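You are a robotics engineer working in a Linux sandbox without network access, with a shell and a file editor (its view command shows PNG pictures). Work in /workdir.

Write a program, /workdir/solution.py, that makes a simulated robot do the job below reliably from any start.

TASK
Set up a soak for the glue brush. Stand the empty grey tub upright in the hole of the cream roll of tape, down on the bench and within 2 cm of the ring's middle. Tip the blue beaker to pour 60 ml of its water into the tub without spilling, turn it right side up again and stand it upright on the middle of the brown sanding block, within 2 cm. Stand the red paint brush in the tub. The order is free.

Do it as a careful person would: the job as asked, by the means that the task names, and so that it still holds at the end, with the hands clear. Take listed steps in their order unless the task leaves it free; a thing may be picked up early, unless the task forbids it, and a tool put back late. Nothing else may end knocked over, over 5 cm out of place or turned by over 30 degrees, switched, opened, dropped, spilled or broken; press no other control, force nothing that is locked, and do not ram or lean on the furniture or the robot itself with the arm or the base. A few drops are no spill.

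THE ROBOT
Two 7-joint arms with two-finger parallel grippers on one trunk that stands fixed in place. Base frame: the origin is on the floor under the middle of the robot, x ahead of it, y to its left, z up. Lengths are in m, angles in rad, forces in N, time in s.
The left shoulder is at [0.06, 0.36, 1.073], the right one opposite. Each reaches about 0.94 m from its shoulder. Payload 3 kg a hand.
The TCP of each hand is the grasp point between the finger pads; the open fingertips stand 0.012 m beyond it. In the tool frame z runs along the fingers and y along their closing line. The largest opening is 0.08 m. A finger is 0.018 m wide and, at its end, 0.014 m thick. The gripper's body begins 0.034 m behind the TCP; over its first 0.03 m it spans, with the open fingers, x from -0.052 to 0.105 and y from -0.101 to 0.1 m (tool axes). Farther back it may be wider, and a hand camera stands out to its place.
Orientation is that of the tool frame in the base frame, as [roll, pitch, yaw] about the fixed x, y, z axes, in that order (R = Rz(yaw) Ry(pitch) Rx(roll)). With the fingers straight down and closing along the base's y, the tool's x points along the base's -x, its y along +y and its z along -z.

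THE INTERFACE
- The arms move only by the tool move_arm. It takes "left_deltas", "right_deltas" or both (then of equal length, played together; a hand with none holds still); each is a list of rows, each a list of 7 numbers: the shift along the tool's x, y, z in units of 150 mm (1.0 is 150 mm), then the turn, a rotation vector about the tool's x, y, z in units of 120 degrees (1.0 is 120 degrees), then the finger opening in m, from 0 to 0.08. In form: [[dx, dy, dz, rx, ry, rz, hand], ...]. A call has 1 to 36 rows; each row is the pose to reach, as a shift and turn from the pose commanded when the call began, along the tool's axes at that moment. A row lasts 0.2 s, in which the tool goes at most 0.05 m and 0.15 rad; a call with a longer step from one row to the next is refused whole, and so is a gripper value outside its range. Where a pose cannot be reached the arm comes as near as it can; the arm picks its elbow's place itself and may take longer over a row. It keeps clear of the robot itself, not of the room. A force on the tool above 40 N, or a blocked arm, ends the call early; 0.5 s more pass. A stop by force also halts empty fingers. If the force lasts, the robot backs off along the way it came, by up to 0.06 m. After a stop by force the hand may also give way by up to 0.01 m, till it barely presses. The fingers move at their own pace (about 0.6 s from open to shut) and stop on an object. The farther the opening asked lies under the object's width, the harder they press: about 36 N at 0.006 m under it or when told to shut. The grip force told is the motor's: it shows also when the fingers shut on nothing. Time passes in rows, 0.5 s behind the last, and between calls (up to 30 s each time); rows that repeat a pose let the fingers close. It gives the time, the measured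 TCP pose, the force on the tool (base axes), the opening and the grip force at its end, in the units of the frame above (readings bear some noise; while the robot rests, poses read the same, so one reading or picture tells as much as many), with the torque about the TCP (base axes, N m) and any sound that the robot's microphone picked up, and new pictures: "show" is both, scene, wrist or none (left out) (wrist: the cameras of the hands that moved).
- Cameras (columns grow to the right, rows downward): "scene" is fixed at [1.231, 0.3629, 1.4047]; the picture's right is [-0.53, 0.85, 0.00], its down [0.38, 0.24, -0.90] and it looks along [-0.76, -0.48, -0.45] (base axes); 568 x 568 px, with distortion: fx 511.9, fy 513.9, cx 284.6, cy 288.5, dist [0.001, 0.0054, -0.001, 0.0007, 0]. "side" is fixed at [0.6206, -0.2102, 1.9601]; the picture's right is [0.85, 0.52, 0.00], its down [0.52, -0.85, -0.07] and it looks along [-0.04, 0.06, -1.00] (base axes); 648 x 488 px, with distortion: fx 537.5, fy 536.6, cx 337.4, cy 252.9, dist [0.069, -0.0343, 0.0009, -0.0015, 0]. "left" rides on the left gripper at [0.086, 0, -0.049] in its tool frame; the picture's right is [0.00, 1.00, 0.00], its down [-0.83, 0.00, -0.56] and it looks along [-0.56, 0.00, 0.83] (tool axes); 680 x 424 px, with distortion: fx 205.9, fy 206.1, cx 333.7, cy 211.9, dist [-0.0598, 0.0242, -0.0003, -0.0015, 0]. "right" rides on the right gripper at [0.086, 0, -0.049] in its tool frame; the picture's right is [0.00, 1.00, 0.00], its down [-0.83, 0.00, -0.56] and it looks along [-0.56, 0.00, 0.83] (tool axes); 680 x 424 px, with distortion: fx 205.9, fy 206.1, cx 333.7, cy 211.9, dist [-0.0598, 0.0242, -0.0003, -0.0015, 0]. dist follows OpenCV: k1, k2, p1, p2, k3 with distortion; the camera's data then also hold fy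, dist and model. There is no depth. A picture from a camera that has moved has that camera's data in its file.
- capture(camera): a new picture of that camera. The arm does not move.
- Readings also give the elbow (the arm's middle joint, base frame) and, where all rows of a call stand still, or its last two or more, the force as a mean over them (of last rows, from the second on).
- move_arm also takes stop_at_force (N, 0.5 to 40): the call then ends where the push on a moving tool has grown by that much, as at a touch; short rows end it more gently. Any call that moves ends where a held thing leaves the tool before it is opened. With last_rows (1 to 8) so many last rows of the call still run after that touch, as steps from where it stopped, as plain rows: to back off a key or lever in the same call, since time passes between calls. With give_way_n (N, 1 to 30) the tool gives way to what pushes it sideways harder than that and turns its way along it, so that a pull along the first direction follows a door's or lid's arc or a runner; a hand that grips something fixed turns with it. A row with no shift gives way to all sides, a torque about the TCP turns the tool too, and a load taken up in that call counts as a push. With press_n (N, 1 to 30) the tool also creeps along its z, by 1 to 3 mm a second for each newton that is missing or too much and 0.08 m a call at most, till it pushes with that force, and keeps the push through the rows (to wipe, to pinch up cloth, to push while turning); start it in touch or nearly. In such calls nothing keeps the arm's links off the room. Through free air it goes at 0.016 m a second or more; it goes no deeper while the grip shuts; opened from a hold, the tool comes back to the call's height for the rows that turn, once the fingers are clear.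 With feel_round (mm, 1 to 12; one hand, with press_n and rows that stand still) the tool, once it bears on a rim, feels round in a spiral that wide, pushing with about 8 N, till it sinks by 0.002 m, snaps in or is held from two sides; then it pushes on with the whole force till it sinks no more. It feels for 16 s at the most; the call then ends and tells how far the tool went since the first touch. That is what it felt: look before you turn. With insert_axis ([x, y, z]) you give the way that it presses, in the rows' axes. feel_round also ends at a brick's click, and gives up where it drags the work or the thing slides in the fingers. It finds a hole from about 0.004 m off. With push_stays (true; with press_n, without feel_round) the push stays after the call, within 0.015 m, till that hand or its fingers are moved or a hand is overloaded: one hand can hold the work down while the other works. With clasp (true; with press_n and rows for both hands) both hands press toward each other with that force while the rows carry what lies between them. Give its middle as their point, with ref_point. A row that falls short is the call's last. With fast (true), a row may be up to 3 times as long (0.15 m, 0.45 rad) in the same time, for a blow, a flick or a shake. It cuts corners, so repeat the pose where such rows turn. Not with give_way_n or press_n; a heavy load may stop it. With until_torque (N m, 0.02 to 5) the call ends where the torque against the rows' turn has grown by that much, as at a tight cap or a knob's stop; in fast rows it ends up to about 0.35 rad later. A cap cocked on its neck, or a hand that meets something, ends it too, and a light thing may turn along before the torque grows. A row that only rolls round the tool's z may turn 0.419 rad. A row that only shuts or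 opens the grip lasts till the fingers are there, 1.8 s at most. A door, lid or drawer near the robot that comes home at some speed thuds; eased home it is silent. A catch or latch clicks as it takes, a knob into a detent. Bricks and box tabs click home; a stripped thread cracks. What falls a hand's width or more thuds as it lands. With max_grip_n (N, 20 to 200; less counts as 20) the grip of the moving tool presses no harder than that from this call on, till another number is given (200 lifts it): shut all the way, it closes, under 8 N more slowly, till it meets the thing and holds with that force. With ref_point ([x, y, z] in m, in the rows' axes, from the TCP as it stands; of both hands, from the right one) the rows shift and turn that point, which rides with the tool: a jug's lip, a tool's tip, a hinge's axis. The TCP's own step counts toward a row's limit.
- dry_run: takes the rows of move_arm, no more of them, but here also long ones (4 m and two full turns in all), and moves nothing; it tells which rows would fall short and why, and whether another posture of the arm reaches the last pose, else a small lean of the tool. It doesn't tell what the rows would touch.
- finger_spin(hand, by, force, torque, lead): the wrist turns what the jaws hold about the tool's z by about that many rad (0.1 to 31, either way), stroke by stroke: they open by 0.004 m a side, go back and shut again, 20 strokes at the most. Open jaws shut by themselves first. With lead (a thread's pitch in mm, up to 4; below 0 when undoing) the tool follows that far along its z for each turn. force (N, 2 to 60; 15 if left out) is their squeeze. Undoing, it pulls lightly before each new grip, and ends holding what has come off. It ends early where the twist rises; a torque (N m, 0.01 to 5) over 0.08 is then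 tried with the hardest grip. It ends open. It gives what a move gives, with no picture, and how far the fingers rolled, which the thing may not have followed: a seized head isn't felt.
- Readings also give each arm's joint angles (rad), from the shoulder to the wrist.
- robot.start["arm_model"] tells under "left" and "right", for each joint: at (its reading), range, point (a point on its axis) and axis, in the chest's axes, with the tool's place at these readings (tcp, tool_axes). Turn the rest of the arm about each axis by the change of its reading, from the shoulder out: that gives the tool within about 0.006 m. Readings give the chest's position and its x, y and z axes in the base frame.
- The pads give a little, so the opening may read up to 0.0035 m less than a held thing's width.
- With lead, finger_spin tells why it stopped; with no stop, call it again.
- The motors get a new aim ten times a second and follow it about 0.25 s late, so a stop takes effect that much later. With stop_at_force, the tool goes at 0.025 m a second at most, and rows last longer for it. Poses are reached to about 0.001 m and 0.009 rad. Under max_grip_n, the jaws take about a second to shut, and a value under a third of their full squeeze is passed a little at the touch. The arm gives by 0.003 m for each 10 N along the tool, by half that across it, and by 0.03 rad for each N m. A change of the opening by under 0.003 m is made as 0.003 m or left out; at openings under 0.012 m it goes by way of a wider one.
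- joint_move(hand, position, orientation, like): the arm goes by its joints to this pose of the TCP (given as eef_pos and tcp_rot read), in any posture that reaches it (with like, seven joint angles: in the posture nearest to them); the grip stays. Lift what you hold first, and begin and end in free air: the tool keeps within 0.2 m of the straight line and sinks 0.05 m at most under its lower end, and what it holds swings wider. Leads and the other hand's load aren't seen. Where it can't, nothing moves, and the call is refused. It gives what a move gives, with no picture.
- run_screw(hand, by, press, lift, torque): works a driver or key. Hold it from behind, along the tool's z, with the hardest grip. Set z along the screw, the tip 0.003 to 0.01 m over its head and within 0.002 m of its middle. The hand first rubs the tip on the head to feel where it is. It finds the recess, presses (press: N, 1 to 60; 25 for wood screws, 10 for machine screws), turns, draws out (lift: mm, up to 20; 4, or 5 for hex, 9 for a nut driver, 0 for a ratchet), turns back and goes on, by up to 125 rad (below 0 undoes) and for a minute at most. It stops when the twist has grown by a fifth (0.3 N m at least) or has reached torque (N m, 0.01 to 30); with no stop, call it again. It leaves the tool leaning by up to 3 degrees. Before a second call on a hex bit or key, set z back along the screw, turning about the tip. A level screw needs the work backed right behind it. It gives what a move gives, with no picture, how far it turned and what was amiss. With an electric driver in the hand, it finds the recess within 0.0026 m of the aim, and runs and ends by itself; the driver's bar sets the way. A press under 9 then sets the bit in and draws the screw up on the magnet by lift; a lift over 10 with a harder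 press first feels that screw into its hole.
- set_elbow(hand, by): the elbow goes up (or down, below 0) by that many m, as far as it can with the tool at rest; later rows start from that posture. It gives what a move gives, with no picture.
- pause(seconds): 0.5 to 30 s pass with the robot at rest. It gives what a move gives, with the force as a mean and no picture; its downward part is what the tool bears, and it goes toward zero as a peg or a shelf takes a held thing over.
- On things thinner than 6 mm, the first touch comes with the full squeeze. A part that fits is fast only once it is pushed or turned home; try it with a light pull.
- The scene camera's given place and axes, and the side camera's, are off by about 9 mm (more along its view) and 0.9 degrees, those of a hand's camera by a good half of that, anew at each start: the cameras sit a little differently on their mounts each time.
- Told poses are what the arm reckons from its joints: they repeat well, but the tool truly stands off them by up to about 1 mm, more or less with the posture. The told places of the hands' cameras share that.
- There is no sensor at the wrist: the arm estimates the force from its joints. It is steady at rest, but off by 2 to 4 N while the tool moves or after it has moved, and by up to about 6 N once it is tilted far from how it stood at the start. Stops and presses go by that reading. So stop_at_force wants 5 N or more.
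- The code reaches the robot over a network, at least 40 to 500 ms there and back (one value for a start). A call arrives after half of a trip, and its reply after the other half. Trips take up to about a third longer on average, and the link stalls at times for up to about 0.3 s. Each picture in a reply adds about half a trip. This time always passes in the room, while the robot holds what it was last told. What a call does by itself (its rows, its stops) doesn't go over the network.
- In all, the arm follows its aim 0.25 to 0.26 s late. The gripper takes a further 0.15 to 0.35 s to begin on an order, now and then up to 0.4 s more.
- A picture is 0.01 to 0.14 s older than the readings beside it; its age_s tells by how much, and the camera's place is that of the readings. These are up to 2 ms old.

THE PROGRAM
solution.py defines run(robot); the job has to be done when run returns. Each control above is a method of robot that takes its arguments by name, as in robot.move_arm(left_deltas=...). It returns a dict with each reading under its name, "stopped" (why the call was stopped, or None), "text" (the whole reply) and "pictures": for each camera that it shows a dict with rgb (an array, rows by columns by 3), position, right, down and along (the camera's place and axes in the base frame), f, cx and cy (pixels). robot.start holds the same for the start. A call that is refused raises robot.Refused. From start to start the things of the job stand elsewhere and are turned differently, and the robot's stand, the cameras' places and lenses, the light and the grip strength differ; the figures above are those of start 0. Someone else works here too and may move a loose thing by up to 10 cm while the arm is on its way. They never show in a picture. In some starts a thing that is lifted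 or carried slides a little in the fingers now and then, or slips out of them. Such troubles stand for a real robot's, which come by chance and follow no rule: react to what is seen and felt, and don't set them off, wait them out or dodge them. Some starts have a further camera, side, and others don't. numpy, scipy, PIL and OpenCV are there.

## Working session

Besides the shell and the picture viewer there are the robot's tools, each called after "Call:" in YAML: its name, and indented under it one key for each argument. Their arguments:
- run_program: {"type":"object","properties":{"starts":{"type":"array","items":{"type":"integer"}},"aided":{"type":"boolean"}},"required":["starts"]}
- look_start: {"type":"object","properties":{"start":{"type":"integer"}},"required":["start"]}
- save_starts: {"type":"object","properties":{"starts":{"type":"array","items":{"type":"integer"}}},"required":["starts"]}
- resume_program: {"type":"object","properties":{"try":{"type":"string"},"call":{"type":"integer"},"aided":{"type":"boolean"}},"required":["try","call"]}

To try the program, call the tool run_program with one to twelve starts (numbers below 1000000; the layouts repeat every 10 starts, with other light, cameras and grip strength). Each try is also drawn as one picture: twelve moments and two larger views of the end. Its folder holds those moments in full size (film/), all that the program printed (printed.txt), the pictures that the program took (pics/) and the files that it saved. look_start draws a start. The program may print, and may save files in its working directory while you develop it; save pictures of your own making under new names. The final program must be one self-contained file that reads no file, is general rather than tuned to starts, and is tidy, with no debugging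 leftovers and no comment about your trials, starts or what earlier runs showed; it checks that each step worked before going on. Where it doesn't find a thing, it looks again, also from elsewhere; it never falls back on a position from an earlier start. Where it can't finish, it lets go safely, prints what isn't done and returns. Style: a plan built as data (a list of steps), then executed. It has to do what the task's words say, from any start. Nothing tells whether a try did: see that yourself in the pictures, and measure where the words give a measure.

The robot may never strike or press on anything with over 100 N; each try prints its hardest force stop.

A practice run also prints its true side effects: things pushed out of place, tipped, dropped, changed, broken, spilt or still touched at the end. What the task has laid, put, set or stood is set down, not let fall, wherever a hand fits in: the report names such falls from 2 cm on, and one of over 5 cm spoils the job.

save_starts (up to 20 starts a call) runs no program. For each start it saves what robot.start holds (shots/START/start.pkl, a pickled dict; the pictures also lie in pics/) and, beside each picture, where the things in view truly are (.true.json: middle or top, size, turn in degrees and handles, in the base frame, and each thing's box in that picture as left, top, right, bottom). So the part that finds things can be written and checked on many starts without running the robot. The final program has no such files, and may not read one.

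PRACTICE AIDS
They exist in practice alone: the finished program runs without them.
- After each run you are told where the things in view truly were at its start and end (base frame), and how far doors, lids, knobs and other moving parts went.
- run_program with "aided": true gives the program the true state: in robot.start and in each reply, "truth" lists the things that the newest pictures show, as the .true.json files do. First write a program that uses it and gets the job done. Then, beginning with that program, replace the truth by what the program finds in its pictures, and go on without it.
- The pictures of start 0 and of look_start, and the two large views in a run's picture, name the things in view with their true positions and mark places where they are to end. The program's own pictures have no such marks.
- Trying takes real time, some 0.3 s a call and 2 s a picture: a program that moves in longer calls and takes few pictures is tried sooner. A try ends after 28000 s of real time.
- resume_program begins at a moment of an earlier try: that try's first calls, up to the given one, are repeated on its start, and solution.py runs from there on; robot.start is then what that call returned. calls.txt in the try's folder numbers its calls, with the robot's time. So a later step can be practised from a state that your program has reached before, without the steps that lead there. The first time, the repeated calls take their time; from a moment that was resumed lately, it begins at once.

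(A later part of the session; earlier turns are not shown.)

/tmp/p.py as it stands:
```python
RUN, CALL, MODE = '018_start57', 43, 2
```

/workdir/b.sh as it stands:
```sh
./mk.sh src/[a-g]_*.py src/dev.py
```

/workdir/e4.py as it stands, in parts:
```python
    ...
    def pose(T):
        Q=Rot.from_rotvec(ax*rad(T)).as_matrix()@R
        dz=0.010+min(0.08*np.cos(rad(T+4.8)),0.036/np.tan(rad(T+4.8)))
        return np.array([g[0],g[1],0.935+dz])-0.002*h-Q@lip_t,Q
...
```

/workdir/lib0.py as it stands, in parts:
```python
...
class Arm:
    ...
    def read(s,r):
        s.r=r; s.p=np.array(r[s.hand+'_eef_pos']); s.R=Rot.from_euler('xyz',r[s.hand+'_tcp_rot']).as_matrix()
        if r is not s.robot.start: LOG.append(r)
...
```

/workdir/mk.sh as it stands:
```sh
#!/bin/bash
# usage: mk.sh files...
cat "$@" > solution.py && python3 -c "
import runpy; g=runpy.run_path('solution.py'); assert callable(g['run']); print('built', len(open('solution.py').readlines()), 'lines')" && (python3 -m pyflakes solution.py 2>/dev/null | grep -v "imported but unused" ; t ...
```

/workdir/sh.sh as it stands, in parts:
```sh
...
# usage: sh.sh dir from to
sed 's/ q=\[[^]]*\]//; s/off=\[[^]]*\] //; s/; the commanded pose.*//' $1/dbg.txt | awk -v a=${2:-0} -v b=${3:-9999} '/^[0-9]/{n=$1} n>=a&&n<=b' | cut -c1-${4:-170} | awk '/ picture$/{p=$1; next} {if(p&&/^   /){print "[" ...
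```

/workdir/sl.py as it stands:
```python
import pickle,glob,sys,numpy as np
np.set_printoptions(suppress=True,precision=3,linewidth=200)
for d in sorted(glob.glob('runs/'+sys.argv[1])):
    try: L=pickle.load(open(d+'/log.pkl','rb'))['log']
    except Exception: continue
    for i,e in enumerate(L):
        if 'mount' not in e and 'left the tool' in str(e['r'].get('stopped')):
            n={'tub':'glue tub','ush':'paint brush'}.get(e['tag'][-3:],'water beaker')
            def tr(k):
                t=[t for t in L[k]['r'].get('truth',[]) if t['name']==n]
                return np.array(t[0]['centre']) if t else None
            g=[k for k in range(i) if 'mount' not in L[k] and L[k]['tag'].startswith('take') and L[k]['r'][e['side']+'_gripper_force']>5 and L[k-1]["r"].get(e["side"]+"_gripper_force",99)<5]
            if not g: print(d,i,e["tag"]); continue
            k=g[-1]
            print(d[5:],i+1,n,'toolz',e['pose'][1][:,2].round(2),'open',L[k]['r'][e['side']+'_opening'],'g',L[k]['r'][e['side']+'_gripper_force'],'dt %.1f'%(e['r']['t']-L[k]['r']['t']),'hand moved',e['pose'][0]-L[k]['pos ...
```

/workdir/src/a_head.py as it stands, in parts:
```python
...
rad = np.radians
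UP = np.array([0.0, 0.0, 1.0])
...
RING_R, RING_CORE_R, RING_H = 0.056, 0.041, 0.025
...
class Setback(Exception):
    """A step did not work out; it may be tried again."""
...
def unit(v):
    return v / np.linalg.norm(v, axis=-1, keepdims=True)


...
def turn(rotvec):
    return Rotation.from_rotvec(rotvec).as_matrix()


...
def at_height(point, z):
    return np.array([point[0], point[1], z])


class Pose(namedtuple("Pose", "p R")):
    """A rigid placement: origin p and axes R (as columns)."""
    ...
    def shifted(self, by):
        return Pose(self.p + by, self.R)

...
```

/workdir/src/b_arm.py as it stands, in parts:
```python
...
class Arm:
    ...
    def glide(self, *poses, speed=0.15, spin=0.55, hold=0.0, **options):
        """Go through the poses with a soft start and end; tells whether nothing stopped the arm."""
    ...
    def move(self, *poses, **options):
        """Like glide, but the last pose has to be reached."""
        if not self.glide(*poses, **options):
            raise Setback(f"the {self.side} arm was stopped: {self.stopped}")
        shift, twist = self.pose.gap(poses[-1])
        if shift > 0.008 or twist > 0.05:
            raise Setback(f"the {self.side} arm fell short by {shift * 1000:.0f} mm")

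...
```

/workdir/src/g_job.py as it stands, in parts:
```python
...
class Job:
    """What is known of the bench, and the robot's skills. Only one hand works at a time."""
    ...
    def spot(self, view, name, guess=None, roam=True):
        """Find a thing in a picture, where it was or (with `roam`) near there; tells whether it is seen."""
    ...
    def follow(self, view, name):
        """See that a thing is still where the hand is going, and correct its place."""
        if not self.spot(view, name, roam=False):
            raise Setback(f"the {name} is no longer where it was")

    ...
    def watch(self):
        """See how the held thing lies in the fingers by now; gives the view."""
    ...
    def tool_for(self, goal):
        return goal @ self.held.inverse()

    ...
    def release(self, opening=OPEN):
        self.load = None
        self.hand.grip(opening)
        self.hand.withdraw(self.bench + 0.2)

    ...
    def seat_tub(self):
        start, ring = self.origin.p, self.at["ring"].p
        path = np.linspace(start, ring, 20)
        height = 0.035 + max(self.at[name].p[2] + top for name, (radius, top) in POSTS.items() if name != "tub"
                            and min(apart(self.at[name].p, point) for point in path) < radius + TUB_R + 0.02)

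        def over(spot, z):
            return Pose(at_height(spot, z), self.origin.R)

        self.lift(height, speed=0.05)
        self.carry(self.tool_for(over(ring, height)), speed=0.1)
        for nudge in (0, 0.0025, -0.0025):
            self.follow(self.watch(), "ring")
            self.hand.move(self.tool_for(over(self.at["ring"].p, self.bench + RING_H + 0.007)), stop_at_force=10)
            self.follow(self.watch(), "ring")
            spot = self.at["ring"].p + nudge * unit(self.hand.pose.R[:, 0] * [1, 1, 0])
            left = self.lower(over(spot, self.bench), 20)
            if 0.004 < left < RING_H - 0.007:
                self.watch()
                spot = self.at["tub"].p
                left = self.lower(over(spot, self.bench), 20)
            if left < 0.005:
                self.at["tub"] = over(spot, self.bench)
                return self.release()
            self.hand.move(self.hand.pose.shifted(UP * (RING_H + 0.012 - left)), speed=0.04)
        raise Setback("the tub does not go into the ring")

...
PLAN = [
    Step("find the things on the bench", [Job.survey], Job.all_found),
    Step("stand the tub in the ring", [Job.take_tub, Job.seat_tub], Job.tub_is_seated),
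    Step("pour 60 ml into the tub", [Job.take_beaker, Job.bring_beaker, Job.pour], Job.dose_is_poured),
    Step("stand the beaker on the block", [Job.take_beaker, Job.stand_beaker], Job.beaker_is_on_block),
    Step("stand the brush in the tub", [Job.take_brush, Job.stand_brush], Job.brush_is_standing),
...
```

```bash
cd /workdir; python3 - <<'EOF'
s=open('src/g_job.py').read()
a=s.index("        for nudge in (0, 0.0025, -0.0025):"); b=s.index('        raise Setback("the tub does not go into the ring")')
s=s[:a]+'''        for nudge in (0, 0, 0.0025, -0.0025):
            self.follow(self.watch(), "ring")
            self.hand.move(self.tool_for(over(self.at["ring"].p, self.bench + RING_H + 0.007)), stop_at_force=10)
            self.follow(self.watch(), "ring")
            seat = over(self.at["ring"].p + nudge * unit(self.hand.pose.R[:, 0] * [1, 1, 0]), self.bench)
            left = self.lower(seat, 6)
            if left < 0.003:
                self.at["tub"] = seat
                return self.release()
            # A canted tub jams, and may have dragged the ring along with its foot.
            self.hand.move(self.hand.pose.shifted(UP * (RING_H + 0.016 - left)), speed=0.04)
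            view = self.watch()
            self.spot(view, "ring", over(self.at["tub"].p, self.bench), roam=False)
'''+s[b:]
open('src/g_job.py','w').write(s)
EOF
cat > src/x_tub.py <<'EOF'
PLAN[:] = PLAN[:2]
_lower = Job.lower
def lower(self, goal, force):
    first = not hasattr(self, 'canted')
    self.canted = True
    if first:
        # cant the tub on purpose so that it jams
        w = self.hand.pose @ self.held
        self.hand.glide(self.tool_for(Pose(at_height(w.p, self.bench + 0.018), w.R)), speed=0.03)
        self.hand.glide(Pose(self.hand.aim.p, self.hand.aim.R @ turn([0, rad(CANT), 0])), spin=0.2)
        self.hand.glide(self.hand.aim.shifted(-UP * 0.021), stop_at_force=force)
        w = self.hand.pose @ self.held
        left = w.p[2] - goal.p[2]
    else:
        left = _lower(self, goal, force)
    print('left %.1f' % (left * 1000), self.hand.stopped and 'stop')
    return left
Job.lower = lower
EOF
echo "CANT = 13" > /tmp/p.py; ./mk.sh src/[a-g]_*.py /tmp/p.py src/x_tub.py src/dev.py
```

```text
built 1492 lines
```

Call:
run_program:
  starts: [62,63,69]
  aided: true

```text
start 62: the program ran to its end; ended at 90 s after 62 calls; force stops 0; side effects: none; picture: runs/023_start62/film.png
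truly, at the start (base frame, m): glue tub middle [0.72, -0.164, 0.893], turned 66.0 degrees; workbench top top [1.002, 0.0, 0.85], turned -180.0 degrees; water beaker middle [0.721, 0.095, 0.89], turned 94.0 degrees; sanding block middle [0.753, 0.368, 0.865], turned 165.0 degrees; paint brush middle [0.683, -0.342, 0.857], turned -176.0 degrees
truly, at the end (base frame, m): glue tub middle [0.652, -0.02, 0.893], turned 66.0 degrees; workbench top top [1.002, 0.0, 0.85], turned -180.0 degrees; water beaker middle [0.721, 0.095, 0.89], turned 94.0 degrees; sanding block middle [0.753, 0.368, 0.865], turned 165.0 degrees; paint brush middle [0.683, -0.342, 0.857], turned -176.0 degrees
truly, parts that move: left bench drawer slides from 0 (shut) to 380 (open) mm: 0 at the start, 0 to 0 on the way, 0 at the end; drawer box right wheel turns from 0 (shut) to 360 (open) degrees: 0 at the start, 0 to 0 on the way, 0 at the end; right cam lock turns from 0 (shut) to 185 (open) degrees: 0 at the start, 0 to 0 on the way, 0 at the end; side panel runner roller turns from 0 (shut) to 360 (open) degrees: 0 at the start, 0 to 0 on the way, 0 at the end; right bench drawer slides from 0 (shut) to 380 (open) mm: 0 at the start, 0 to 0 on the way, 0 at the end
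left 17.3 stop
left 0.2 stop
All done.

start 63: the program ran to its end; ended at 134 s after 69 calls; force stops 0; side effects: none; picture: runs/023_start63/film.png
truly, at the start (base frame, m): glue tub middle [0.685, -0.196, 0.893], turned -149.0 degrees; workbench top top [0.902, -0.05, 0.85], turned -180.0 degrees; water beaker middle [0.581, 0.157, 0.89], turned 87.0 degrees; sanding block middle [0.618, 0.279, 0.865], turned 110.0 degrees; paint brush middle [0.599, -0.568, 0.857], turned 47.0 degrees; masking tape middle [0.687, 0.105, 0.862], turned -180.0 degrees; runner screw middle [0.822, 0.06, 0.86], turned -91.0 degrees; cam bolt middle [0.874, 0.16, 0.874], turned -89.0 degrees; inspection sticker middle [0.823, -0.485, 0.862], turned -83.0 degrees; drawer knob middle [0.867, -0.385, 0.871], turned -89.0 degrees; drawer runner middle [0.821, -0.05, 0.867], turned -91.0 degrees
truly, at the end (base frame, m): glue tub middle [0.699, 0.107, 0.893], turned -148.0 degrees; workbench top top [0.902, -0.05, 0.85], turned -180.0 degrees; water beaker middle [0.581, 0.157, 0.89], turned 87.0 degrees; sanding block middle [0.618, 0.279, 0.865], turned 110.0 degrees; paint brush middle [0.599, -0.568, 0.857], turned 47.0 degrees; inspection sticker middle [0.823, -0.485, 0.862], turned -83.0 degrees
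truly, parts that move: right cam lock turns from 0 (shut) to 185 (open) degrees: 0 at the start, 0 to 0 on the way, 0 at the end; left bench drawer slides from 0 (shut) to 380 (open) mm: 0 at the start, 0 to 0 on the way, 0 at the end; drawer box right wheel turns from 0 (shut) to 360 (open) degrees: 0 at the start, 0 to 0 on the way, 0 at the end; direction switch slides from 0 (shut) to 12 (open) mm: 0 at the start, 0 to 0 on the way, 0 at the end; side panel runner roller turns from 0 (shut) to 360 (open) degrees: 0 at the start, 0 to 0 on the way, 0 at the end; clutch collar turns from 0 (shut) to 315 (open) degrees: 315 at the start, 315 to 315 on the way, 315 at the end; screwdriver bit turns from 0 (shut) to 360 (open) degrees: 0 at the start, 0 to 0 on the way, 0 at the end; screwdriver trigger slides from 0 (shut) to 7 (open) mm: -0 at the start, -0 to -0 on the way, -0 at the end
left 18.9 stop
left 0.2 None
All done.

start 69: the program ran to its end; ended at 94 s after 62 calls; force stops 0; side effects: none; picture: runs/023_start69/film.png
truly, at the start (base frame, m): glue tub middle [0.796, -0.156, 0.893], turned -160.0 degrees; workbench top top [1.002, 0.05, 0.85], turned -180.0 degrees; water beaker middle [0.74, 0.307, 0.89], turned -84.0 degrees; sanding block middle [0.809, 0.442, 0.865], turned 111.0 degrees; paint brush middle [0.66, -0.394, 0.857], turned 82.0 degrees; masking tape middle [0.7, -0.02, 0.862], turned -180.0 degrees
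truly, at the end (base frame, m): glue tub middle [0.713, -0.019, 0.893], turned -160.0 degrees; workbench top top [1.002, 0.05, 0.85], turned -180.0 degrees; water beaker middle [0.74, 0.307, 0.89], turned -84.0 degrees; sanding block middle [0.809, 0.442, 0.865], turned 111.0 degrees; paint brush middle [0.66, -0.394, 0.857], turned 82.0 degrees
truly, parts that move: left bench drawer slides from 0 (shut) to 380 (open) mm: 0 at the start, 0 to 0 on the way, 0 at the end; drawer box right wheel turns from 0 (shut) to 360 (open) degrees: 0 at the start, 0 to 0 on the way, 0 at the end; right cam lock turns from 0 (shut) to 185 (open) degrees: 0 at the start, 0 to 0 on the way, 0 at the end; direction switch slides from 0 (shut) to 12 (open) mm: 0 at the start, 0 to 0 on the way, 0 at the end; side panel runner roller turns from 0 (shut) to 360 (open) degrees: 0 at the start, 0 to 0 on the way, 0 at the end; right bench drawer slides from 0 (shut) to 380 (open) mm: 0 at the start, 0 to 0 on the way, 0 at the end; screwdriver bit turns from 0 (shut) to 360 (open) degrees: 0 at the start, 0 to 0 on the way, 0 at the end; clutch collar turns from 0 (shut) to 315 (open) degrees: 315 at the start, 315 to 315 on the way, 315 at the end
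left 13.0 stop
left 1.8 stop
All done.
```

```bash
cd /workdir; sed -i 's/            if left < 0.003:/            if left < 0.004:/' src/g_job.py; ./b.sh
```

```text
built 1473 lines
```

Call:
run_program:
  starts: [70,71,72,73,74,75,76,77,78,79,83,84]
  aided: true

```text
start 70: the program ran to its end; ended at 277 s after 143 calls; force stops 0; side effects: none; picture: runs/024_start70/film.png
truly, at the start (base frame, m): glue tub middle [0.594, -0.304, 0.893], turned 177.0 degrees; workbench top top [0.952, -0.05, 0.85], turned -180.0 degrees; water beaker middle [0.763, 0.109, 0.89], turned -119.0 degrees; sanding block middle [0.619, 0.197, 0.865], turned 156.0 degrees; paint brush middle [0.732, -0.461, 0.857], turned -128.0 degrees; masking tape middle [0.749, -0.042, 0.862], turned -180.0 degrees
truly, at the end (base frame, m): glue tub middle [0.749, -0.042, 0.893], turned 179.0 degrees; workbench top top [0.952, -0.05, 0.85], turned -180.0 degrees; water beaker middle [0.614, 0.195, 0.92], turned -104.0 degrees; sanding block middle [0.619, 0.197, 0.865], turned 156.0 degrees; paint brush middle [0.748, -0.019, 0.929], turned -86.0 degrees
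truly, parts that move: right cam lock turns from 0 (shut) to 185 (open) degrees: 0 at the start, 0 to 0 on the way, 0 at the end; left bench drawer slides from 0 (shut) to 380 (open) mm: 0 at the start, 0 to 0 on the way, 0 at the end; drawer box right wheel turns from 0 (shut) to 360 (open) degrees: 0 at the start, 0 to 0 on the way, 0 at the end; side panel runner roller turns from 0 (shut) to 360 (open) degrees: 0 at the start, 0 to 0 on the way, 0 at the end; clutch collar turns from 0 (shut) to 315 (open) degrees: 315 at the start, 315 to 315 on the way, 315 at the end; screwdriver bit turns from 0 (shut) to 360 (open) degrees: 0 at the start, 0 to 0 on the way, 0 at the end; screwdriver trigger slides from 0 (shut) to 7 (open) mm: -0 at the start, -0 to -0 on the way, -0 at the end; right bench drawer slides from 0 (shut) to 380 (open) mm: 0 at the start, 0 to 0 on the way, 0 at the end
Setback in 'stand the tub in the ring': the tub is no longer where it was
Poured 61 ml.
All done.

start 71: the program ran to its end; ended at 265 s after 161 calls; force stops 0; side effects: none; picture: runs/024_start71/film.png
truly, at the start (base frame, m): glue tub middle [0.752, -0.197, 0.893], turned 58.0 degrees; workbench top top [0.952, 0.0, 0.85], turned 180.0 degrees; water beaker middle [0.596, 0.187, 0.89], turned 160.0 degrees; sanding block middle [0.741, 0.338, 0.865], turned -36.0 degrees; paint brush middle [0.711, -0.558, 0.857], turned 106.0 degrees; masking tape middle [0.678, 0.038, 0.862], turned 180.0 degrees
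truly, at the end (base frame, m): glue tub middle [0.679, 0.037, 0.893], turned 58.0 degrees; workbench top top [0.952, 0.0, 0.85], turned 180.0 degrees; water beaker middle [0.741, 0.336, 0.92], turned -179.0 degrees; sanding block middle [0.741, 0.338, 0.865], turned -36.0 degrees; paint brush middle [0.695, 0.02, 0.929], turned 134.0 degrees
truly, parts that move: left bench drawer slides from 0 (shut) to 380 (open) mm: 0 at the start, 0 to 0 on the way, 0 at the end; right cam lock turns from 0 (shut) to 185 (open) degrees: 0 at the start, 0 to 0 on the way, 0 at the end; drawer box right wheel turns from 0 (shut) to 360 (open) degrees: 0 at the start, 0 to 0 on the way, 0 at the end; direction switch slides from 0 (shut) to 12 (open) mm: 0 at the start, 0 to 0 on the way, 0 at the end; side panel runner roller turns from 0 (shut) to 360 (open) degrees: 0 at the start, 0 to 0 on the way, 0 at the end; screwdriver bit turns from 0 (shut) to 360 (open) degrees: 0 at the start, 0 to 0 on the way, 0 at the end; clutch collar turns from 0 (shut) to 315 (open) degrees: 315 at the start, 315 to 315 on the way, 315 at the end; screwdriver trigger slides from 0 (shut) to 7 (open) mm: -0 at the start, -0 to -0 on the way, -0 at the end
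Setback in 'stand the brush in the tub': the right arm was stopped: stopped in row 8 (right hand): the held thing left the tool; the commanded pose is now the measured one
Poured 59 ml.
All done.

start 72: the program ran to its end; ended at 204 s after 128 calls; force stops 0; side effects: none; picture: runs/024_start72/film.png
truly, at the start (base frame, m): glue tub middle [0.72, -0.164, 0.893], turned 66.0 degrees; workbench top top [1.002, 0.0, 0.85], turned 180.0 degrees; water beaker middle [0.721, 0.095, 0.89], turned 94.0 degrees; sanding block middle [0.753, 0.368, 0.865], turned 165.0 degrees; paint brush middle [0.683, -0.342, 0.857], turned -176.0 degrees; masking tape middle [0.663, -0.015, 0.862], turned 180.0 degrees
truly, at the end (base frame, m): glue tub middle [0.663, -0.015, 0.893], turned 66.0 degrees; workbench top top [1.002, 0.0, 0.85], turned 180.0 degrees; water beaker middle [0.75, 0.365, 0.92], turned 114.0 degrees; sanding block middle [0.753, 0.368, 0.865], turned 165.0 degrees; paint brush middle [0.684, -0.026, 0.929], turned 152.0 degrees
truly, parts that move: left bench drawer slides from 0 (shut) to 380 (open) mm: 0 at the start, 0 to 0 on the way, 0 at the end; drawer box right wheel turns from 0 (shut) to 360 (open) degrees: 0 at the start, 0 to 0 on the way, 0 at the end; right cam lock turns from 0 (shut) to 185 (open) degrees: 0 at the start, 0 to 0 on the way, 0 at the end; side panel runner roller turns from 0 (shut) to 360 (open) degrees: 0 at the start, 0 to 0 on the way, 0 at the end; right bench drawer slides from 0 (shut) to 380 (open) mm: 0 at the start, 0 to 0 on the way, 0 at the end; screwdriver trigger slides from 0 (shut) to 7 (open) mm: -0 at the start, -0 to -0 on the way, -0 at the end; clutch collar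 turns from 0 (shut) to 315 (open) degrees: 315 at the start, 315 to 315 on the way, 315 at the end; screwdriver bit turns from 0 (shut) to 360 (open) degrees: 0 at the start, 0 to 0 on the way, 0 at the end
Poured 58 ml.
All done.

start 73: the program ran to its end; ended at 249 s after 133 calls; force stops 0; side effects: none; picture: runs/024_start73/film.png
truly, at the start (base frame, m): glue tub middle [0.685, -0.196, 0.893], turned -149.0 degrees; workbench top top [0.902, -0.05, 0.85], turned -180.0 degrees; water beaker middle [0.581, 0.157, 0.89], turned 87.0 degrees; sanding block middle [0.618, 0.279, 0.865], turned 110.0 degrees; paint brush middle [0.599, -0.568, 0.857], turned 47.0 degrees; masking tape middle [0.687, 0.105, 0.862], turned -180.0 degrees; runner screw middle [0.822, 0.06, 0.86], turned -91.0 degrees; cam bolt middle [0.874, 0.16, 0.874], turned -89.0 degrees; direction switch middle [1.033, 0.074, 1.044], slid to 0.0 (shut 0.0, open 0.012); drawer runner middle [0.821, -0.05, 0.867], turned -91.0 degrees; runner screw middle [0.82, -0.05, 0.86], turned -91.0 degrees; runner side panel middle [0.84, -0.05, 0.856], turned -91.0 degrees; bolted drawer front middle [0.867, 0.295, 0.856], turned -89.0 degrees; clutch collar middle [1.022, 0.0, 1.018], turned to 315.0 degrees (shut 0.0, open 315.0); cordless screwdriver middle [1.032, 0.071, 0.967], turned -98.0 degrees; screwdriver bit middle [1.018, -0.029, 1.018], turned to 0.0 degrees (shut 0.0, open 360.0)
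truly, at the end (base frame, m): glue tub middle [0.687, 0.105, 0.893], turned -149.0 degrees; workbench top top [0.902, -0.05, 0.85], turned -180.0 degrees; water beaker middle [0.614, 0.28, 0.92], turned 67.0 degrees; sanding block middle [0.618, 0.279, 0.865], turned 110.0 degrees; paint brush middle [0.707, 0.093, 0.929], turned 149.0 degrees; right cam lock middle [0.919, 0.503, 1.118], turned to 0.0 degrees (shut 0.0, open 185.0); inspection sticker middle [0.823, -0.485, 0.862], turned -83.0 degrees
truly, parts that move: direction switch slides from 0 (shut) to 12 (open) mm: 0 at the start, 0 to 0 on the way, 0 at the end; clutch collar turns from 0 (shut) to 315 (open) degrees: 315 at the start, 315 to 315 on the way, 315 at the end; screwdriver bit turns from 0 (shut) to 360 (open) degrees: 0 at the start, 0 to 0 on the way, 0 at the end; right cam lock turns from 0 (shut) to 185 (open) degrees: 0 at the start, 0 to 0 on the way, 0 at the end; left bench drawer slides from 0 (shut) to 380 (open) mm: 0 at the start, 0 to 0 on the way, 0 at the end; drawer box right wheel turns from 0 (shut) to 360 (open) degrees: 0 at the start, 0 to 0 on the way, 0 at the end; side panel runner roller turns from 0 (shut) to 360 (open) degrees: 0 at the start, 0 to 0 on the way, 0 at the end; right bench drawer slides from 0 (shut) to 380 (open) mm: 0 at the start, 0 to 0 on the way, 0 at the end
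Poured 58 ml.
All done.

start 74: the program ran to its end; ended at 251 s after 135 calls; force stops 0; side effects: none; picture: runs/024_start74/film.png
truly, at the start (base frame, m): glue tub middle [0.694, -0.231, 0.893], turned 87.0 degrees; workbench top top [0.902, 0.0, 0.85], turned -180.0 degrees; water beaker middle [0.69, 0.104, 0.89], turned 179.0 degrees; sanding block middle [0.596, 0.343, 0.865], turned -20.0 degrees; paint brush middle [0.638, -0.538, 0.857], turned 94.0 degrees; masking tape middle [0.553, 0.117, 0.862], turned 180.0 degrees; cam bolt middle [0.874, 0.21, 0.874], turned -89.0 degrees; direction switch middle [1.033, 0.124, 1.044], slid to 0.0 (shut 0.0, open 0.012); drawer runner middle [0.821, 0.0, 0.867], turned -91.0 degrees; runner side panel middle [0.84, 0.0, 0.856], turned -91.0 degrees; clutch collar middle [1.022, 0.05, 1.018], turned to 315.0 degrees (shut 0.0, open 315.0); cordless screwdriver middle [1.032, 0.121, 0.967], turned -98.0 degrees; screwdriver bit middle [1.018, 0.021, 1.018], turned to 0.0 degrees (shut 0.0, open 360.0); bolted drawer front middle [0.867, 0.345, 0.856], turned -89.0 degrees; screwdriver trigger middle [1.029, 0.095, 0.976], slid to -0.0 (shut 0.0, open 0.007)
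truly, at the end (base frame, m): glue tub middle [0.554, 0.117, 0.893], turned 86.0 degrees; workbench top top [0.902, 0.0, 0.85], turned -180.0 degrees; water beaker middle [0.595, 0.343, 0.92], turned -141.0 degrees; sanding block middle [0.596, 0.343, 0.865], turned -20.0 degrees; paint brush middle [0.571, 0.101, 0.929], turned 139.0 degrees; inspection sticker middle [0.823, -0.435, 0.862], turned -83.0 degrees; masking tape middle [0.553, 0.117, 0.862], turned 180.0 degrees
truly, parts that move: direction switch slides from 0 (shut) to 12 (open) mm: 0 at the start, 0 to 0 on the way, 0 at the end; clutch collar turns from 0 (shut) to 315 (open) degrees: 315 at the start, 315 to 315 on the way, 315 at the end; screwdriver bit turns from 0 (shut) to 360 (open) degrees: 0 at the start, 0 to 0 on the way, 0 at the end; screwdriver trigger slides from 0 (shut) to 7 (open) mm: -0 at the start, -0 to -0 on the way, -0 at the end; right cam lock turns from 0 (shut) to 185 (open) degrees: 0 at the start, 0 to 0 on the way, 0 at the end; left bench drawer slides from 0 (shut) to 380 (open) mm: 0 at the start, 0 to 0 on the way, 0 at the end; drawer box right wheel turns from 0 (shut) to 360 (open) degrees: 0 at the start, 0 to 0 on the way, 0 at the end; side panel runner roller turns from 0 (shut) to 360 (open) degrees: 0 at the start, 0 to 0 on the way, 0 at the end
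Poured 59 ml.
All done.

start 75: the program ran to its end; ended at 233 s after 134 calls; force stops 0; side effects: none; picture: runs/024_start75/film.png
truly, at the start (base frame, m): glue tub middle [0.765, -0.289, 0.893], turned -102.0 degrees; workbench top top [1.002, -0.05, 0.85], turned 180.0 degrees; water beaker middle [0.681, 0.081, 0.89], turned 123.0 degrees; sanding block middle [0.796, 0.331, 0.865], turned 75.0 degrees; paint brush middle [0.712, -0.454, 0.857], turned 177.0 degrees; masking tape middle [0.712, -0.073, 0.862], turned 180.0 degrees
truly, at the end (base frame, m): glue tub middle [0.712, -0.073, 0.893], turned -102.0 degrees; workbench top top [1.002, -0.05, 0.85], turned 180.0 degrees; water beaker middle [0.797, 0.328, 0.92], turned 160.0 degrees; sanding block middle [0.796, 0.331, 0.865], turned 75.0 degrees; paint brush middle [0.73, -0.088, 0.929], turned 139.0 degrees
truly, parts that move: left bench drawer slides from 0 (shut) to 380 (open) mm: 0 at the start, 0 to 0 on the way, 0 at the end; drawer box right wheel turns from 0 (shut) to 360 (open) degrees: 0 at the start, 0 to 0 on the way, 0 at the end; right cam lock turns from 0 (shut) to 185 (open) degrees: 0 at the start, 0 to 0 on the way, 0 at the end; side panel runner roller turns from 0 (shut) to 360 (open) degrees: 0 at the start, 0 to 0 on the way, 0 at the end; right bench drawer slides from 0 (shut) to 380 (open) mm: 0 at the start, 0 to 0 on the way, 0 at the end; clutch collar turns from 0 (shut) to 315 (open) degrees: 315 at the start, 315 to 315 on the way, 315 at the end; direction switch slides from 0 (shut) to 12 (open) mm: 0 at the start, 0 to 0 on the way, 0 at the end; screwdriver trigger slides from 0 (shut) to 7 (open) mm: -0 at the start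, -0 to -0 on the way, -0 at the end
Poured 60 ml.
All done.

start 76: the program ran to its end; ended at 215 s after 128 calls; force stops 0; side effects: none; picture: runs/024_start76/film.png
truly, at the start (base frame, m): glue tub middle [0.586, -0.205, 0.893], turned 20.0 degrees; workbench top top [0.902, 0.0, 0.85], turned -180.0 degrees; water beaker middle [0.718, 0.094, 0.89], turned -173.0 degrees; sanding block middle [0.653, 0.35, 0.865], turned -56.0 degrees; paint brush middle [0.549, -0.455, 0.857], turned -123.0 degrees; masking tape middle [0.706, -0.113, 0.862], turned -180.0 degrees; drawer runner middle [0.821, 0.0, 0.867], turned -91.0 degrees
truly, at the end (base frame, m): glue tub middle [0.706, -0.113, 0.893], turned 20.0 degrees; workbench top top [0.902, 0.0, 0.85], turned -180.0 degrees; water beaker middle [0.65, 0.35, 0.92], turned -133.0 degrees; sanding block middle [0.653, 0.35, 0.865], turned -56.0 degrees; paint brush middle [0.704, -0.09, 0.929], turned -83.0 degrees; right cam lock middle [0.919, 0.553, 1.118], turned to 0.0 degrees (shut 0.0, open 185.0); inspection sticker middle [0.823, -0.435, 0.862], turned -83.0 degrees
truly, parts that move: right cam lock turns from 0 (shut) to 185 (open) degrees: 0 at the start, 0 to 0 on the way, 0 at the end; left bench drawer slides from 0 (shut) to 380 (open) mm: 0 at the start, 0 to 0 on the way, 0 at the end; direction switch slides from 0 (shut) to 12 (open) mm: 0 at the start, 0 to 0 on the way, 0 at the end; drawer box right wheel turns from 0 (shut) to 360 (open) degrees: 0 at the start, 0 to 0 on the way, 0 at the end; screwdriver trigger slides from 0 (shut) to 7 (open) mm: -0 at the start, -0 to -0 on the way, -0 at the end; side panel runner roller turns from 0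 (shut) to 360 (open) degrees: 0 at the start, 0 to 0 on the way, 0 at the end; clutch collar turns from 0 (shut) to 315 (open) degrees: 315 at the start, 315 to 315 on the way, 315 at the end; screwdriver bit turns from 0 (shut) to 360 (open) degrees: 0 at the start, 0 to 0 on the way, 0 at the end
Poured 59 ml.
All done.

start 77: the program ran to its end; ended at 235 s after 142 calls; force stops 0; side effects: none; picture: runs/024_start77/film.png
truly, at the start (base frame, m): glue tub middle [0.63, -0.183, 0.893], turned -88.0 degrees; workbench top top [0.902, 0.0, 0.85], turned 180.0 degrees; water beaker middle [0.542, 0.224, 0.89], turned -121.0 degrees; sanding block middle [0.567, 0.37, 0.865], turned 165.0 degrees; paint brush middle [0.609, -0.356, 0.857], turned 102.0 degrees
truly, at the end (base frame, m): glue tub middle [0.677, -0.066, 0.893], turned -88.0 degrees; workbench top top [0.902, 0.0, 0.85], turned 180.0 degrees; water beaker middle [0.564, 0.367, 0.92], turned -116.0 degrees; sanding block middle [0.567, 0.37, 0.865], turned 165.0 degrees; paint brush middle [0.69, -0.086, 0.929], turned 122.0 degrees; inspection sticker middle [0.823, -0.436, 0.862], turned -83.0 degrees
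truly, parts that move: right cam lock turns from 0 (shut) to 185 (open) degrees: 0 at the start, 0 to 0 on the way, 0 at the end; left bench drawer slides from 0 (shut) to 380 (open) mm: 0 at the start, 0 to 0 on the way, 0 at the end; drawer box right wheel turns from 0 (shut) to 360 (open) degrees: 0 at the start, 0 to 0 on the way, 0 at the end; direction switch slides from 0 (shut) to 12 (open) mm: 0 at the start, 0 to 0 on the way, 0 at the end; screwdriver trigger slides from 0 (shut) to 7 (open) mm: -0 at the start, -0 to -0 on the way, -0 at the end; side panel runner roller turns from 0 (shut) to 360 (open) degrees: 0 at the start, 0 to 0 on the way, 0 at the end; clutch collar turns from 0 (shut) to 315 (open) degrees: 315 at the start, 315 to 315 on the way, 315 at the end; screwdriver bit turns from 0 (shut) to 360 (open) degrees: 0 at the start, 0 to 0 on the way, 0 at the end
Poured 58 ml.
All done.

start 78: the program ran to its end; ended at 207 s after 130 calls; force stops 0; side effects: none; picture: runs/024_start78/film.png
truly, at the start (base frame, m): glue tub middle [0.742, -0.163, 0.893], turned 143.0 degrees; workbench top top [0.952, 0.0, 0.85], turned 180.0 degrees; water beaker middle [0.752, 0.145, 0.89], turned -100.0 degrees; sanding block middle [0.655, 0.365, 0.865], turned 26.0 degrees; paint brush middle [0.72, -0.337, 0.857], turned -112.0 degrees
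truly, at the end (base frame, m): glue tub middle [0.73, -0.015, 0.893], turned 143.0 degrees; workbench top top [0.952, 0.0, 0.85], turned 180.0 degrees; water beaker middle [0.653, 0.362, 0.92], turned -65.0 degrees; sanding block middle [0.655, 0.365, 0.865], turned 26.0 degrees; paint brush middle [0.729, 0.008, 0.929], turned -88.0 degrees
truly, parts that move: left bench drawer slides from 0 (shut) to 380 (open) mm: 0 at the start, 0 to 0 on the way, 0 at the end; right cam lock turns from 0 (shut) to 185 (open) degrees: 0 at the start, 0 to 0 on the way, 0 at the end; drawer box right wheel turns from 0 (shut) to 360 (open) degrees: 0 at the start, 0 to 0 on the way, 0 at the end; direction switch slides from 0 (shut) to 12 (open) mm: 0 at the start, 0 to 0 on the way, 0 at the end; side panel runner roller turns from 0 (shut) to 360 (open) degrees: 0 at the start, 0 to 0 on the way, 0 at the end; screwdriver bit turns from 0 (shut) to 360 (open) degrees: 0 at the start, 0 to 0 on the way, 0 at the end; clutch collar turns from 0 (shut) to 315 (open) degrees: 315 at the start, 315 to 315 on the way, 315 at the end; screwdriver trigger slides from 0 (shut) to 7 (open) mm: -0 at the start, -0 to -0 on the way, -0 at the end
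Poured 61 ml.
All done.

start 79: the program ran to its end; ended at 257 s after 147 calls; force stops 0; side effects: none; picture: runs/024_start79/film.png
truly, at the start (base frame, m): glue tub middle [0.796, -0.156, 0.893], turned -160.0 degrees; workbench top top [1.002, 0.05, 0.85], turned 180.0 degrees; water beaker middle [0.74, 0.307, 0.89], turned -84.0 degrees; sanding block middle [0.809, 0.442, 0.865], turned 111.0 degrees; paint brush middle [0.66, -0.394, 0.857], turned 82.0 degrees; masking tape middle [0.7, -0.02, 0.862], turned 180.0 degrees
truly, at the end (base frame, m): glue tub middle [0.701, -0.02, 0.893], turned -160.0 degrees; workbench top top [1.002, 0.05, 0.85], turned 180.0 degrees; water beaker middle [0.807, 0.44, 0.92], turned -53.0 degrees; sanding block middle [0.809, 0.442, 0.865], turned 111.0 degrees; paint brush middle [0.712, -0.041, 0.929], turned 118.0 degrees
truly, parts that move: left bench drawer slides from 0 (shut) to 380 (open) mm: 0 at the start, 0 to 0 on the way, 0 at the end; drawer box right wheel turns from 0 (shut) to 360 (open) degrees: 0 at the start, 0 to 0 on the way, 0 at the end; direction switch slides from 0 (shut) to 12 (open) mm: 0 at the start, 0 to 0 on the way, 0 at the end; side panel runner roller turns from 0 (shut) to 360 (open) degrees: 0 at the start, 0 to 0 on the way, 0 at the end; right bench drawer slides from 0 (shut) to 380 (open) mm: 0 at the start, 0 to 0 on the way, 0 at the end; screwdriver bit turns from 0 (shut) to 360 (open) degrees: 0 at the start, 0 to 0 on the way, 0 at the end; clutch collar turns from 0 (shut) to 315 (open) degrees: 315 at the start, 315 to 315 on the way, 315 at the end; grey-label battery release turns from 0 (shut) to 9 (open) degrees: -0 at the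 start, -0 to -0 on the way, -0 at the end
Setback in 'stand the brush in the tub': the brush is no longer where it was
Poured 57 ml.
All done.

start 83: the program ran to its end; ended at 259 s after 154 calls; force stops 0; side effects: none; picture: runs/024_start83/film.png
truly, at the start (base frame, m): glue tub middle [0.685, -0.196, 0.893], turned -149.0 degrees; workbench top top [0.902, -0.05, 0.85], turned -180.0 degrees; water beaker middle [0.581, 0.157, 0.89], turned 87.0 degrees; sanding block middle [0.618, 0.279, 0.865], turned 110.0 degrees; paint brush middle [0.599, -0.568, 0.857], turned 47.0 degrees; masking tape middle [0.687, 0.105, 0.862], turned -180.0 degrees; right cam lock middle [0.919, 0.503, 1.118], turned to 0.0 degrees (shut 0.0, open 185.0); bolted drawer front middle [0.867, 0.295, 0.856], turned -89.0 degrees
truly, at the end (base frame, m): glue tub middle [0.688, 0.106, 0.893], turned -150.0 degrees; workbench top top [0.902, -0.05, 0.85], turned -180.0 degrees; water beaker middle [0.616, 0.28, 0.92], turned 67.0 degrees; sanding block middle [0.618, 0.279, 0.865], turned 110.0 degrees; paint brush middle [0.707, 0.093, 0.929], turned 147.0 degrees; right cam lock middle [0.919, 0.503, 1.118], turned to 0.0 degrees (shut 0.0, open 185.0); inspection sticker middle [0.823, -0.485, 0.862], turned -83.0 degrees
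truly, parts that move: right cam lock turns from 0 (shut) to 185 (open) degrees: 0 at the start, 0 to 0 on the way, 0 at the end; left bench drawer slides from 0 (shut) to 380 (open) mm: 0 at the start, 0 to 0 on the way, 0 at the end; drawer box right wheel turns from 0 (shut) to 360 (open) degrees: 0 at the start, 0 to 0 on the way, 0 at the end; direction switch slides from 0 (shut) to 12 (open) mm: 0 at the start, 0 to 0 on the way, 0 at the end; side panel runner roller turns from 0 (shut) to 360 (open) degrees: 0 at the start, 0 to 0 on the way, 0 at the end; clutch collar turns from 0 (shut) to 315 (open) degrees: 315 at the start, 315 to 315 on the way, 315 at the end; screwdriver trigger slides from 0 (shut) to 7 (open) mm: -0 at the start, -0 to -0 on the way, -0 at the end; screwdriver bit turns from 0 (shut) to 360 (open) degrees: 0 at the start, 0 to 0 on the way, 0 at the end
Setback in 'stand the tub in the ring': the tub is no longer where it was
Poured 59 ml.
All done.

start 84: the program ran to its end; ended at 391 s after 244 calls; force stops 0; side effects: none; picture: runs/024_start84/film.png
truly, at the start (base frame, m): glue tub middle [0.694, -0.231, 0.893], turned 87.0 degrees; workbench top top [0.902, 0.0, 0.85], turned -180.0 degrees; water beaker middle [0.69, 0.104, 0.89], turned 179.0 degrees; sanding block middle [0.596, 0.343, 0.865], turned -20.0 degrees; paint brush middle [0.638, -0.538, 0.857], turned 94.0 degrees; masking tape middle [0.553, 0.117, 0.862], turned 180.0 degrees
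truly, at the end (base frame, m): glue tub middle [0.55, 0.116, 0.893], turned 86.0 degrees; workbench top top [0.902, 0.0, 0.85], turned -180.0 degrees; water beaker middle [0.593, 0.345, 0.92], turned -150.0 degrees; sanding block middle [0.596, 0.343, 0.865], turned -21.0 degrees; paint brush middle [0.572, 0.109, 0.929], turned 162.0 degrees; inspection sticker middle [0.823, -0.435, 0.862], turned -83.0 degrees; masking tape middle [0.551, 0.116, 0.862], turned -180.0 degrees
truly, parts that move: right cam lock turns from 0 (shut) to 185 (open) degrees: 0 at the start, 0 to 0 on the way, 0 at the end; left bench drawer slides from 0 (shut) to 380 (open) mm: 0 at the start, 0 to 0 on the way, 0 at the end; drawer box right wheel turns from 0 (shut) to 360 (open) degrees: 0 at the start, 0 to 0 on the way, 0 at the end; direction switch slides from 0 (shut) to 12 (open) mm: 0 at the start, 0 to 0 on the way, 0 at the end; side panel runner roller turns from 0 (shut) to 360 (open) degrees: 0 at the start, 0 to 0 on the way, 0 at the end; clutch collar turns from 0 (shut) to 315 (open) degrees: 315 at the start, 315 to 315 on the way, 315 at the end; screwdriver bit turns from 0 (shut) to 360 (open) degrees: 0 at the start, 0 to 0 on the way, 0 at the end; screwdriver trigger slides from 0 (shut) to 7 (open) mm: -0 at the start, -0 to -0 on the way, -0 at the end
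Setback in 'stand the tub in the ring': the tub is no longer where it was
Setback in 'stand the brush in the tub': the right arm was stopped: stopped in row 9 (right hand): the held thing left the tool; the commanded pose is now the measured one
Setback in 'stand the brush in the tub': the right arm was stopped: stopped in row 8 (right hand): the held thing left the tool; the commanded pose is now the measured one
Setback in 'stand the brush in the tub': the right arm was stopped: stopped in row 11 (right hand): the held thing left the tool; the commanded pose is now the measured one
Poured 60 ml.
All done.
```

```bash
cd /workdir; grep -n -B4 "^SETBACK.*left the tool" runs/024_start84/dbg.txt runs/024_start71/dbg.txt -h | sed 's/ q=\[[^]]*\]//; s/off=\[[^]]*\] //; s/; the commanded pose.*//' | cut -c1-150; python3 sl.py '024*'; for d in runs/024_* runs/018_*; do echo -n "${d##*start}: "; grep -E "take_brush.* o=0.02" $d/dbg.txt | awk '{for(i=1;i<=NF;i++) if($i~/^[og]=/) printf "%s ",$i}'; grep "watch brush" $d/dbg.txt | sed 's/   watch brush//; s/support //' | tr '\n' ' '; echo; done | cut -c1-230
```

```text
228-149 stand_brush r t=237.3 [ 0.6419 -0.595   1.0648] o=0.0241 g=21.0 F=[-0.6, 0.4, -1.9] []
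229-150 stand_brush picture
230-   watch brush [-137.     0.    30.3] turn 0.8 support 0.59
231-151 stand_brush r t=240.0 [ 0.6165 -0.3882  1.0759] o=0.0 g=15.2 F=[-0.4, -0.1, -0.6] ['stopped in row 9 (right hand): the held thing left the too
232:SETBACK the right arm was stopped: stopped in row 9 (right hand): the held thing left the tool
--
273-173 take_brush r t=273.8 [ 0.6191 -0.4409  0.865 ] o=0.023 g=21.1 F=[-0.4, -0.8, -0.6] []
274-174 take_brush picture
275-   watch brush [-133.7   -0.5   32. ] turn 0.7 support 0.59
276-175 stand_brush r t=276.3 [ 0.6198 -0.4411  0.9815] o=0.0 g=16.5 F=[0.3, 0.5, -1.8] ['stopped in row 8 (right hand): the held thing left the tool
277:SETBACK the right arm was stopped: stopped in row 8 (right hand): the held thing left the tool
--
322-201 take_brush r t=316.7 [ 0.6303 -0.4637  0.8648] o=0.023 g=20.8 F=[1.5, -0.4, -0.7] []
323-202 take_brush picture
324-   watch brush [-134.1    0.3   31.7] turn 0.6 support 0.55
325-203 stand_brush r t=319.5 [ 0.6301 -0.4637  1.0281] o=0.0 g=14.4 F=[0.1, 0.5, -1.5] ['heard: thud', 'stopped in row 11 (right hand): the held thin
326:SETBACK the right arm was stopped: stopped in row 11 (right hand): the held thing left the tool
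--
168-116 take_brush r t=187.1 [ 0.7258 -0.6111  0.8649] o=0.0238 g=39.1 F=[0.9, -2.7, 2.0] []
169-117 take_brush picture
170-   watch brush [-134.     0.4   32.2] turn 0.8 support 0.57
171-118 stand_brush r t=189.4 [ 0.7254 -0.6113  0.9718] o=0.0 g=28.0 F=[-1.3, -1.3, 0.3] ['stopped in row 8 (right hand): the held thing left the tool
172:SETBACK the right arm was stopped: stopped in row 8 (right hand): the held thing left the tool
024_start71 118 paint brush toolz [-0.04  0.13 -0.99] open 0.0238 g 39.1 dt 2.3 hand moved [-0.    -0.     0.107] from [ 0.711 -0.558  0.857] at stop [ 0.707 -0.563  0.857] later [ 0.707 -0.563  0.857]
024_start84 151 paint brush toolz [ 0.08 -0.27 -0.96] open 0.0241 g 21.6 dt 6.4 hand moved [-0.025  0.207  0.211] from [ 0.638 -0.538  0.857] at stop [ 0.612 -0.388  0.857] later [ 0.612 -0.388  0.857]
024_start84 175 paint brush toolz [-0.02  0.14 -0.99] open 0.023 g 21.1 dt 2.5 hand moved [ 0.001 -0.     0.117] from [ 0.612 -0.388  0.857] at stop [ 0.619 -0.412  0.857] later [ 0.619 -0.412  0.857]
024_start84 203 paint brush toolz [-0.03  0.13 -0.99] open 0.023 g 20.8 dt 2.8 hand moved [-0.     0.     0.163] from [ 0.619 -0.412  0.857] at stop [ 0.595 -0.43   0.858] later [ 0.594 -0.43   0.857]
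70: o=0.0234 g=23.1  [124.4  -0.2  72.8] turn 0.1 0.66  [125.8  -0.2  69.9] turn 2.5 0.65  [126.5  -0.5  72.8] turn 1.5 0.65 
71: o=0.0238 g=39.1 o=0.0232 g=38.7  [-134.     0.4   32.2] turn 0.8 0.57  [-134.6    0.5   30.3] turn 0.2 0.52  [-136.2    0.7   32.8] turn 0.0 0.52  [-136.9    0.6   32.7] turn 0.5 0.51 
72: o=0.0228 g=27.2  [-135.8    0.9   34.3] turn 1.4 0.57  [-130.9    1.1   31.5] turn 0.7 0.50  [-133.6    1.    32.2] turn 0.3 0.55 
73: o=0.0238 g=22.3  [-1.335e+02  1.000e-01  3.080e+01] turn 0.3 0.59  [-135.3    0.3   30.5] turn 0.6 0.57  [-135.4    1.    31.8] turn 0.5 0.55 
74: o=0.023 g=41.8  [-134.8   -1.1   32.9] turn 1.3 0.63  [-134.1   -0.9   32.1] turn 0.9 0.56  [-135.6   -1.5   30.2] turn 0.5 0.61 
75: o=0.0235 g=20.4  [-141.6   -0.9   12.4] turn 0.8 0.53  [-135.9   -1.9   25.9] turn 6.0 0.55  [-123.9   -1.6   33.5] turn 4.0 0.59 
76: o=0.0232 g=25.2  [123.9   0.5  70.9] turn 0.7 0.68  [124.6   0.4  69.3] turn 1.7 0.65  [124.7   1.   70.7] turn 0.6 0.67 
77: o=0.0239 g=24.2  [-133.4    1.3   31.1] turn 0.6 0.59  [-134.8    1.7   32.2] turn 0.0 0.53  [-136.9    1.8   32.5] turn 0.1 0.53 
78: o=0.0226 g=44.8  [124.5  -0.6  70.2] turn 0.6 0.65  [125.3  -0.7  69.5] turn 1.6 0.63  [126.6  -0.4  68.1] turn 0.0 0.66 
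79: o=0.0237 g=25.9  [-132.9    0.4   31. ] turn 0.4 0.61  [-134.4    0.9   31.8] turn 0.3 0.54  [-136.2    0.7   32. ] turn 0.3 0.57 
83: o=0.0236 g=43.6  [-134.5   -0.6   30.6] turn 0.2 0.58  [-134.9   -0.6   30.9] turn 0.2 0.56  [-138.5   -1.4   30.6] turn 0.6 0.57 
84: o=0.0241 g=21.6 o=0.023 g=21.1 o=0.023 g=20.8 o=0.023 g=21.1  [-1.345e+02 -1.000e-01  3.030e+01] turn 0.1 0.64  [-137.     0.    30.3] turn 0.8 0.59  [-133.7   -0.5   32. ] turn 0.7 0.59  [-134.1    0.3   31.7] turn 0.6 0.55  
50: o=0.0229 g=38.7  [125.2  -0.7  69. ] turn 2.1 0.70  [125.3  -0.3  69. ] turn 0.3 0.61  [126.5  -0.   67. ] turn 1.1 0.60 
51: o=0.024 g=36.0 o=0.024 g=36.3  [-133.8    0.5   31.9] turn 0.4 0.60  [-1.337e+02 -1.000e-01  3.130e+01] turn 0.3 0.59  [-135.4   -0.    31.8] turn 0.0 0.53  [-129.     0.6   47.7] turn 6.5 0.50 
52: o=0.023 g=23.1  [-137.5    0.3   33.9] turn 0.8 0.54  [-132.    -0.4   31.3] turn 0.3 0.57  [-1.34e+02 -1.00e-01  3.04e+01] turn 0.6 0.67 
53: 
54: o=0.024 g=31.2  [-134.5    0.7   32.4] turn 0.2 0.60  [-135.9    0.6   33.4] turn 0.1 0.53  [-136.     0.6   33.3] turn 0.1 0.55 
55: o=0.0236 g=26.5  [-138.    -0.4   12.6] turn 0.4 0.53  [-136.6   -1.3   12.6] turn 0.2 0.57  [-139.9   -1.2   10.3] turn 1.4 0.64 
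56: o=0.023 g=40.9  [124.7  -0.   70.6] turn 0.6 0.65  [126.1  -0.3  68.7] turn 1.9 0.60  [127.3  -0.6  67.8] turn 1.9 0.58 
57: o=0.0231 g=31.1  [-135.3   -0.7   32.5] turn 1.0 0.51  [-131.8   -0.8   30.5] turn 0.6 0.62  [-134.6   -0.6   30.1] turn 0.7 0.57 
58: o=0.0231 g=26.5  [1.247e+02 1.000e-01 7.080e+01] turn 0.5 0.70  [125.4  -0.3  70.2] turn 1.5 0.67  [1.269e+02 1.000e-01 6.860e+01] turn 0.8 0.70 
59: o=0.0229 g=29.8  [-1.343e+02  1.000e-01  3.370e+01] turn 1.2 0.60  [-1.333e+02  1.000e-01  3.250e+01] turn 1.2 0.63  [-134.     0.4   32.3] turn 0.1 0.58 
```

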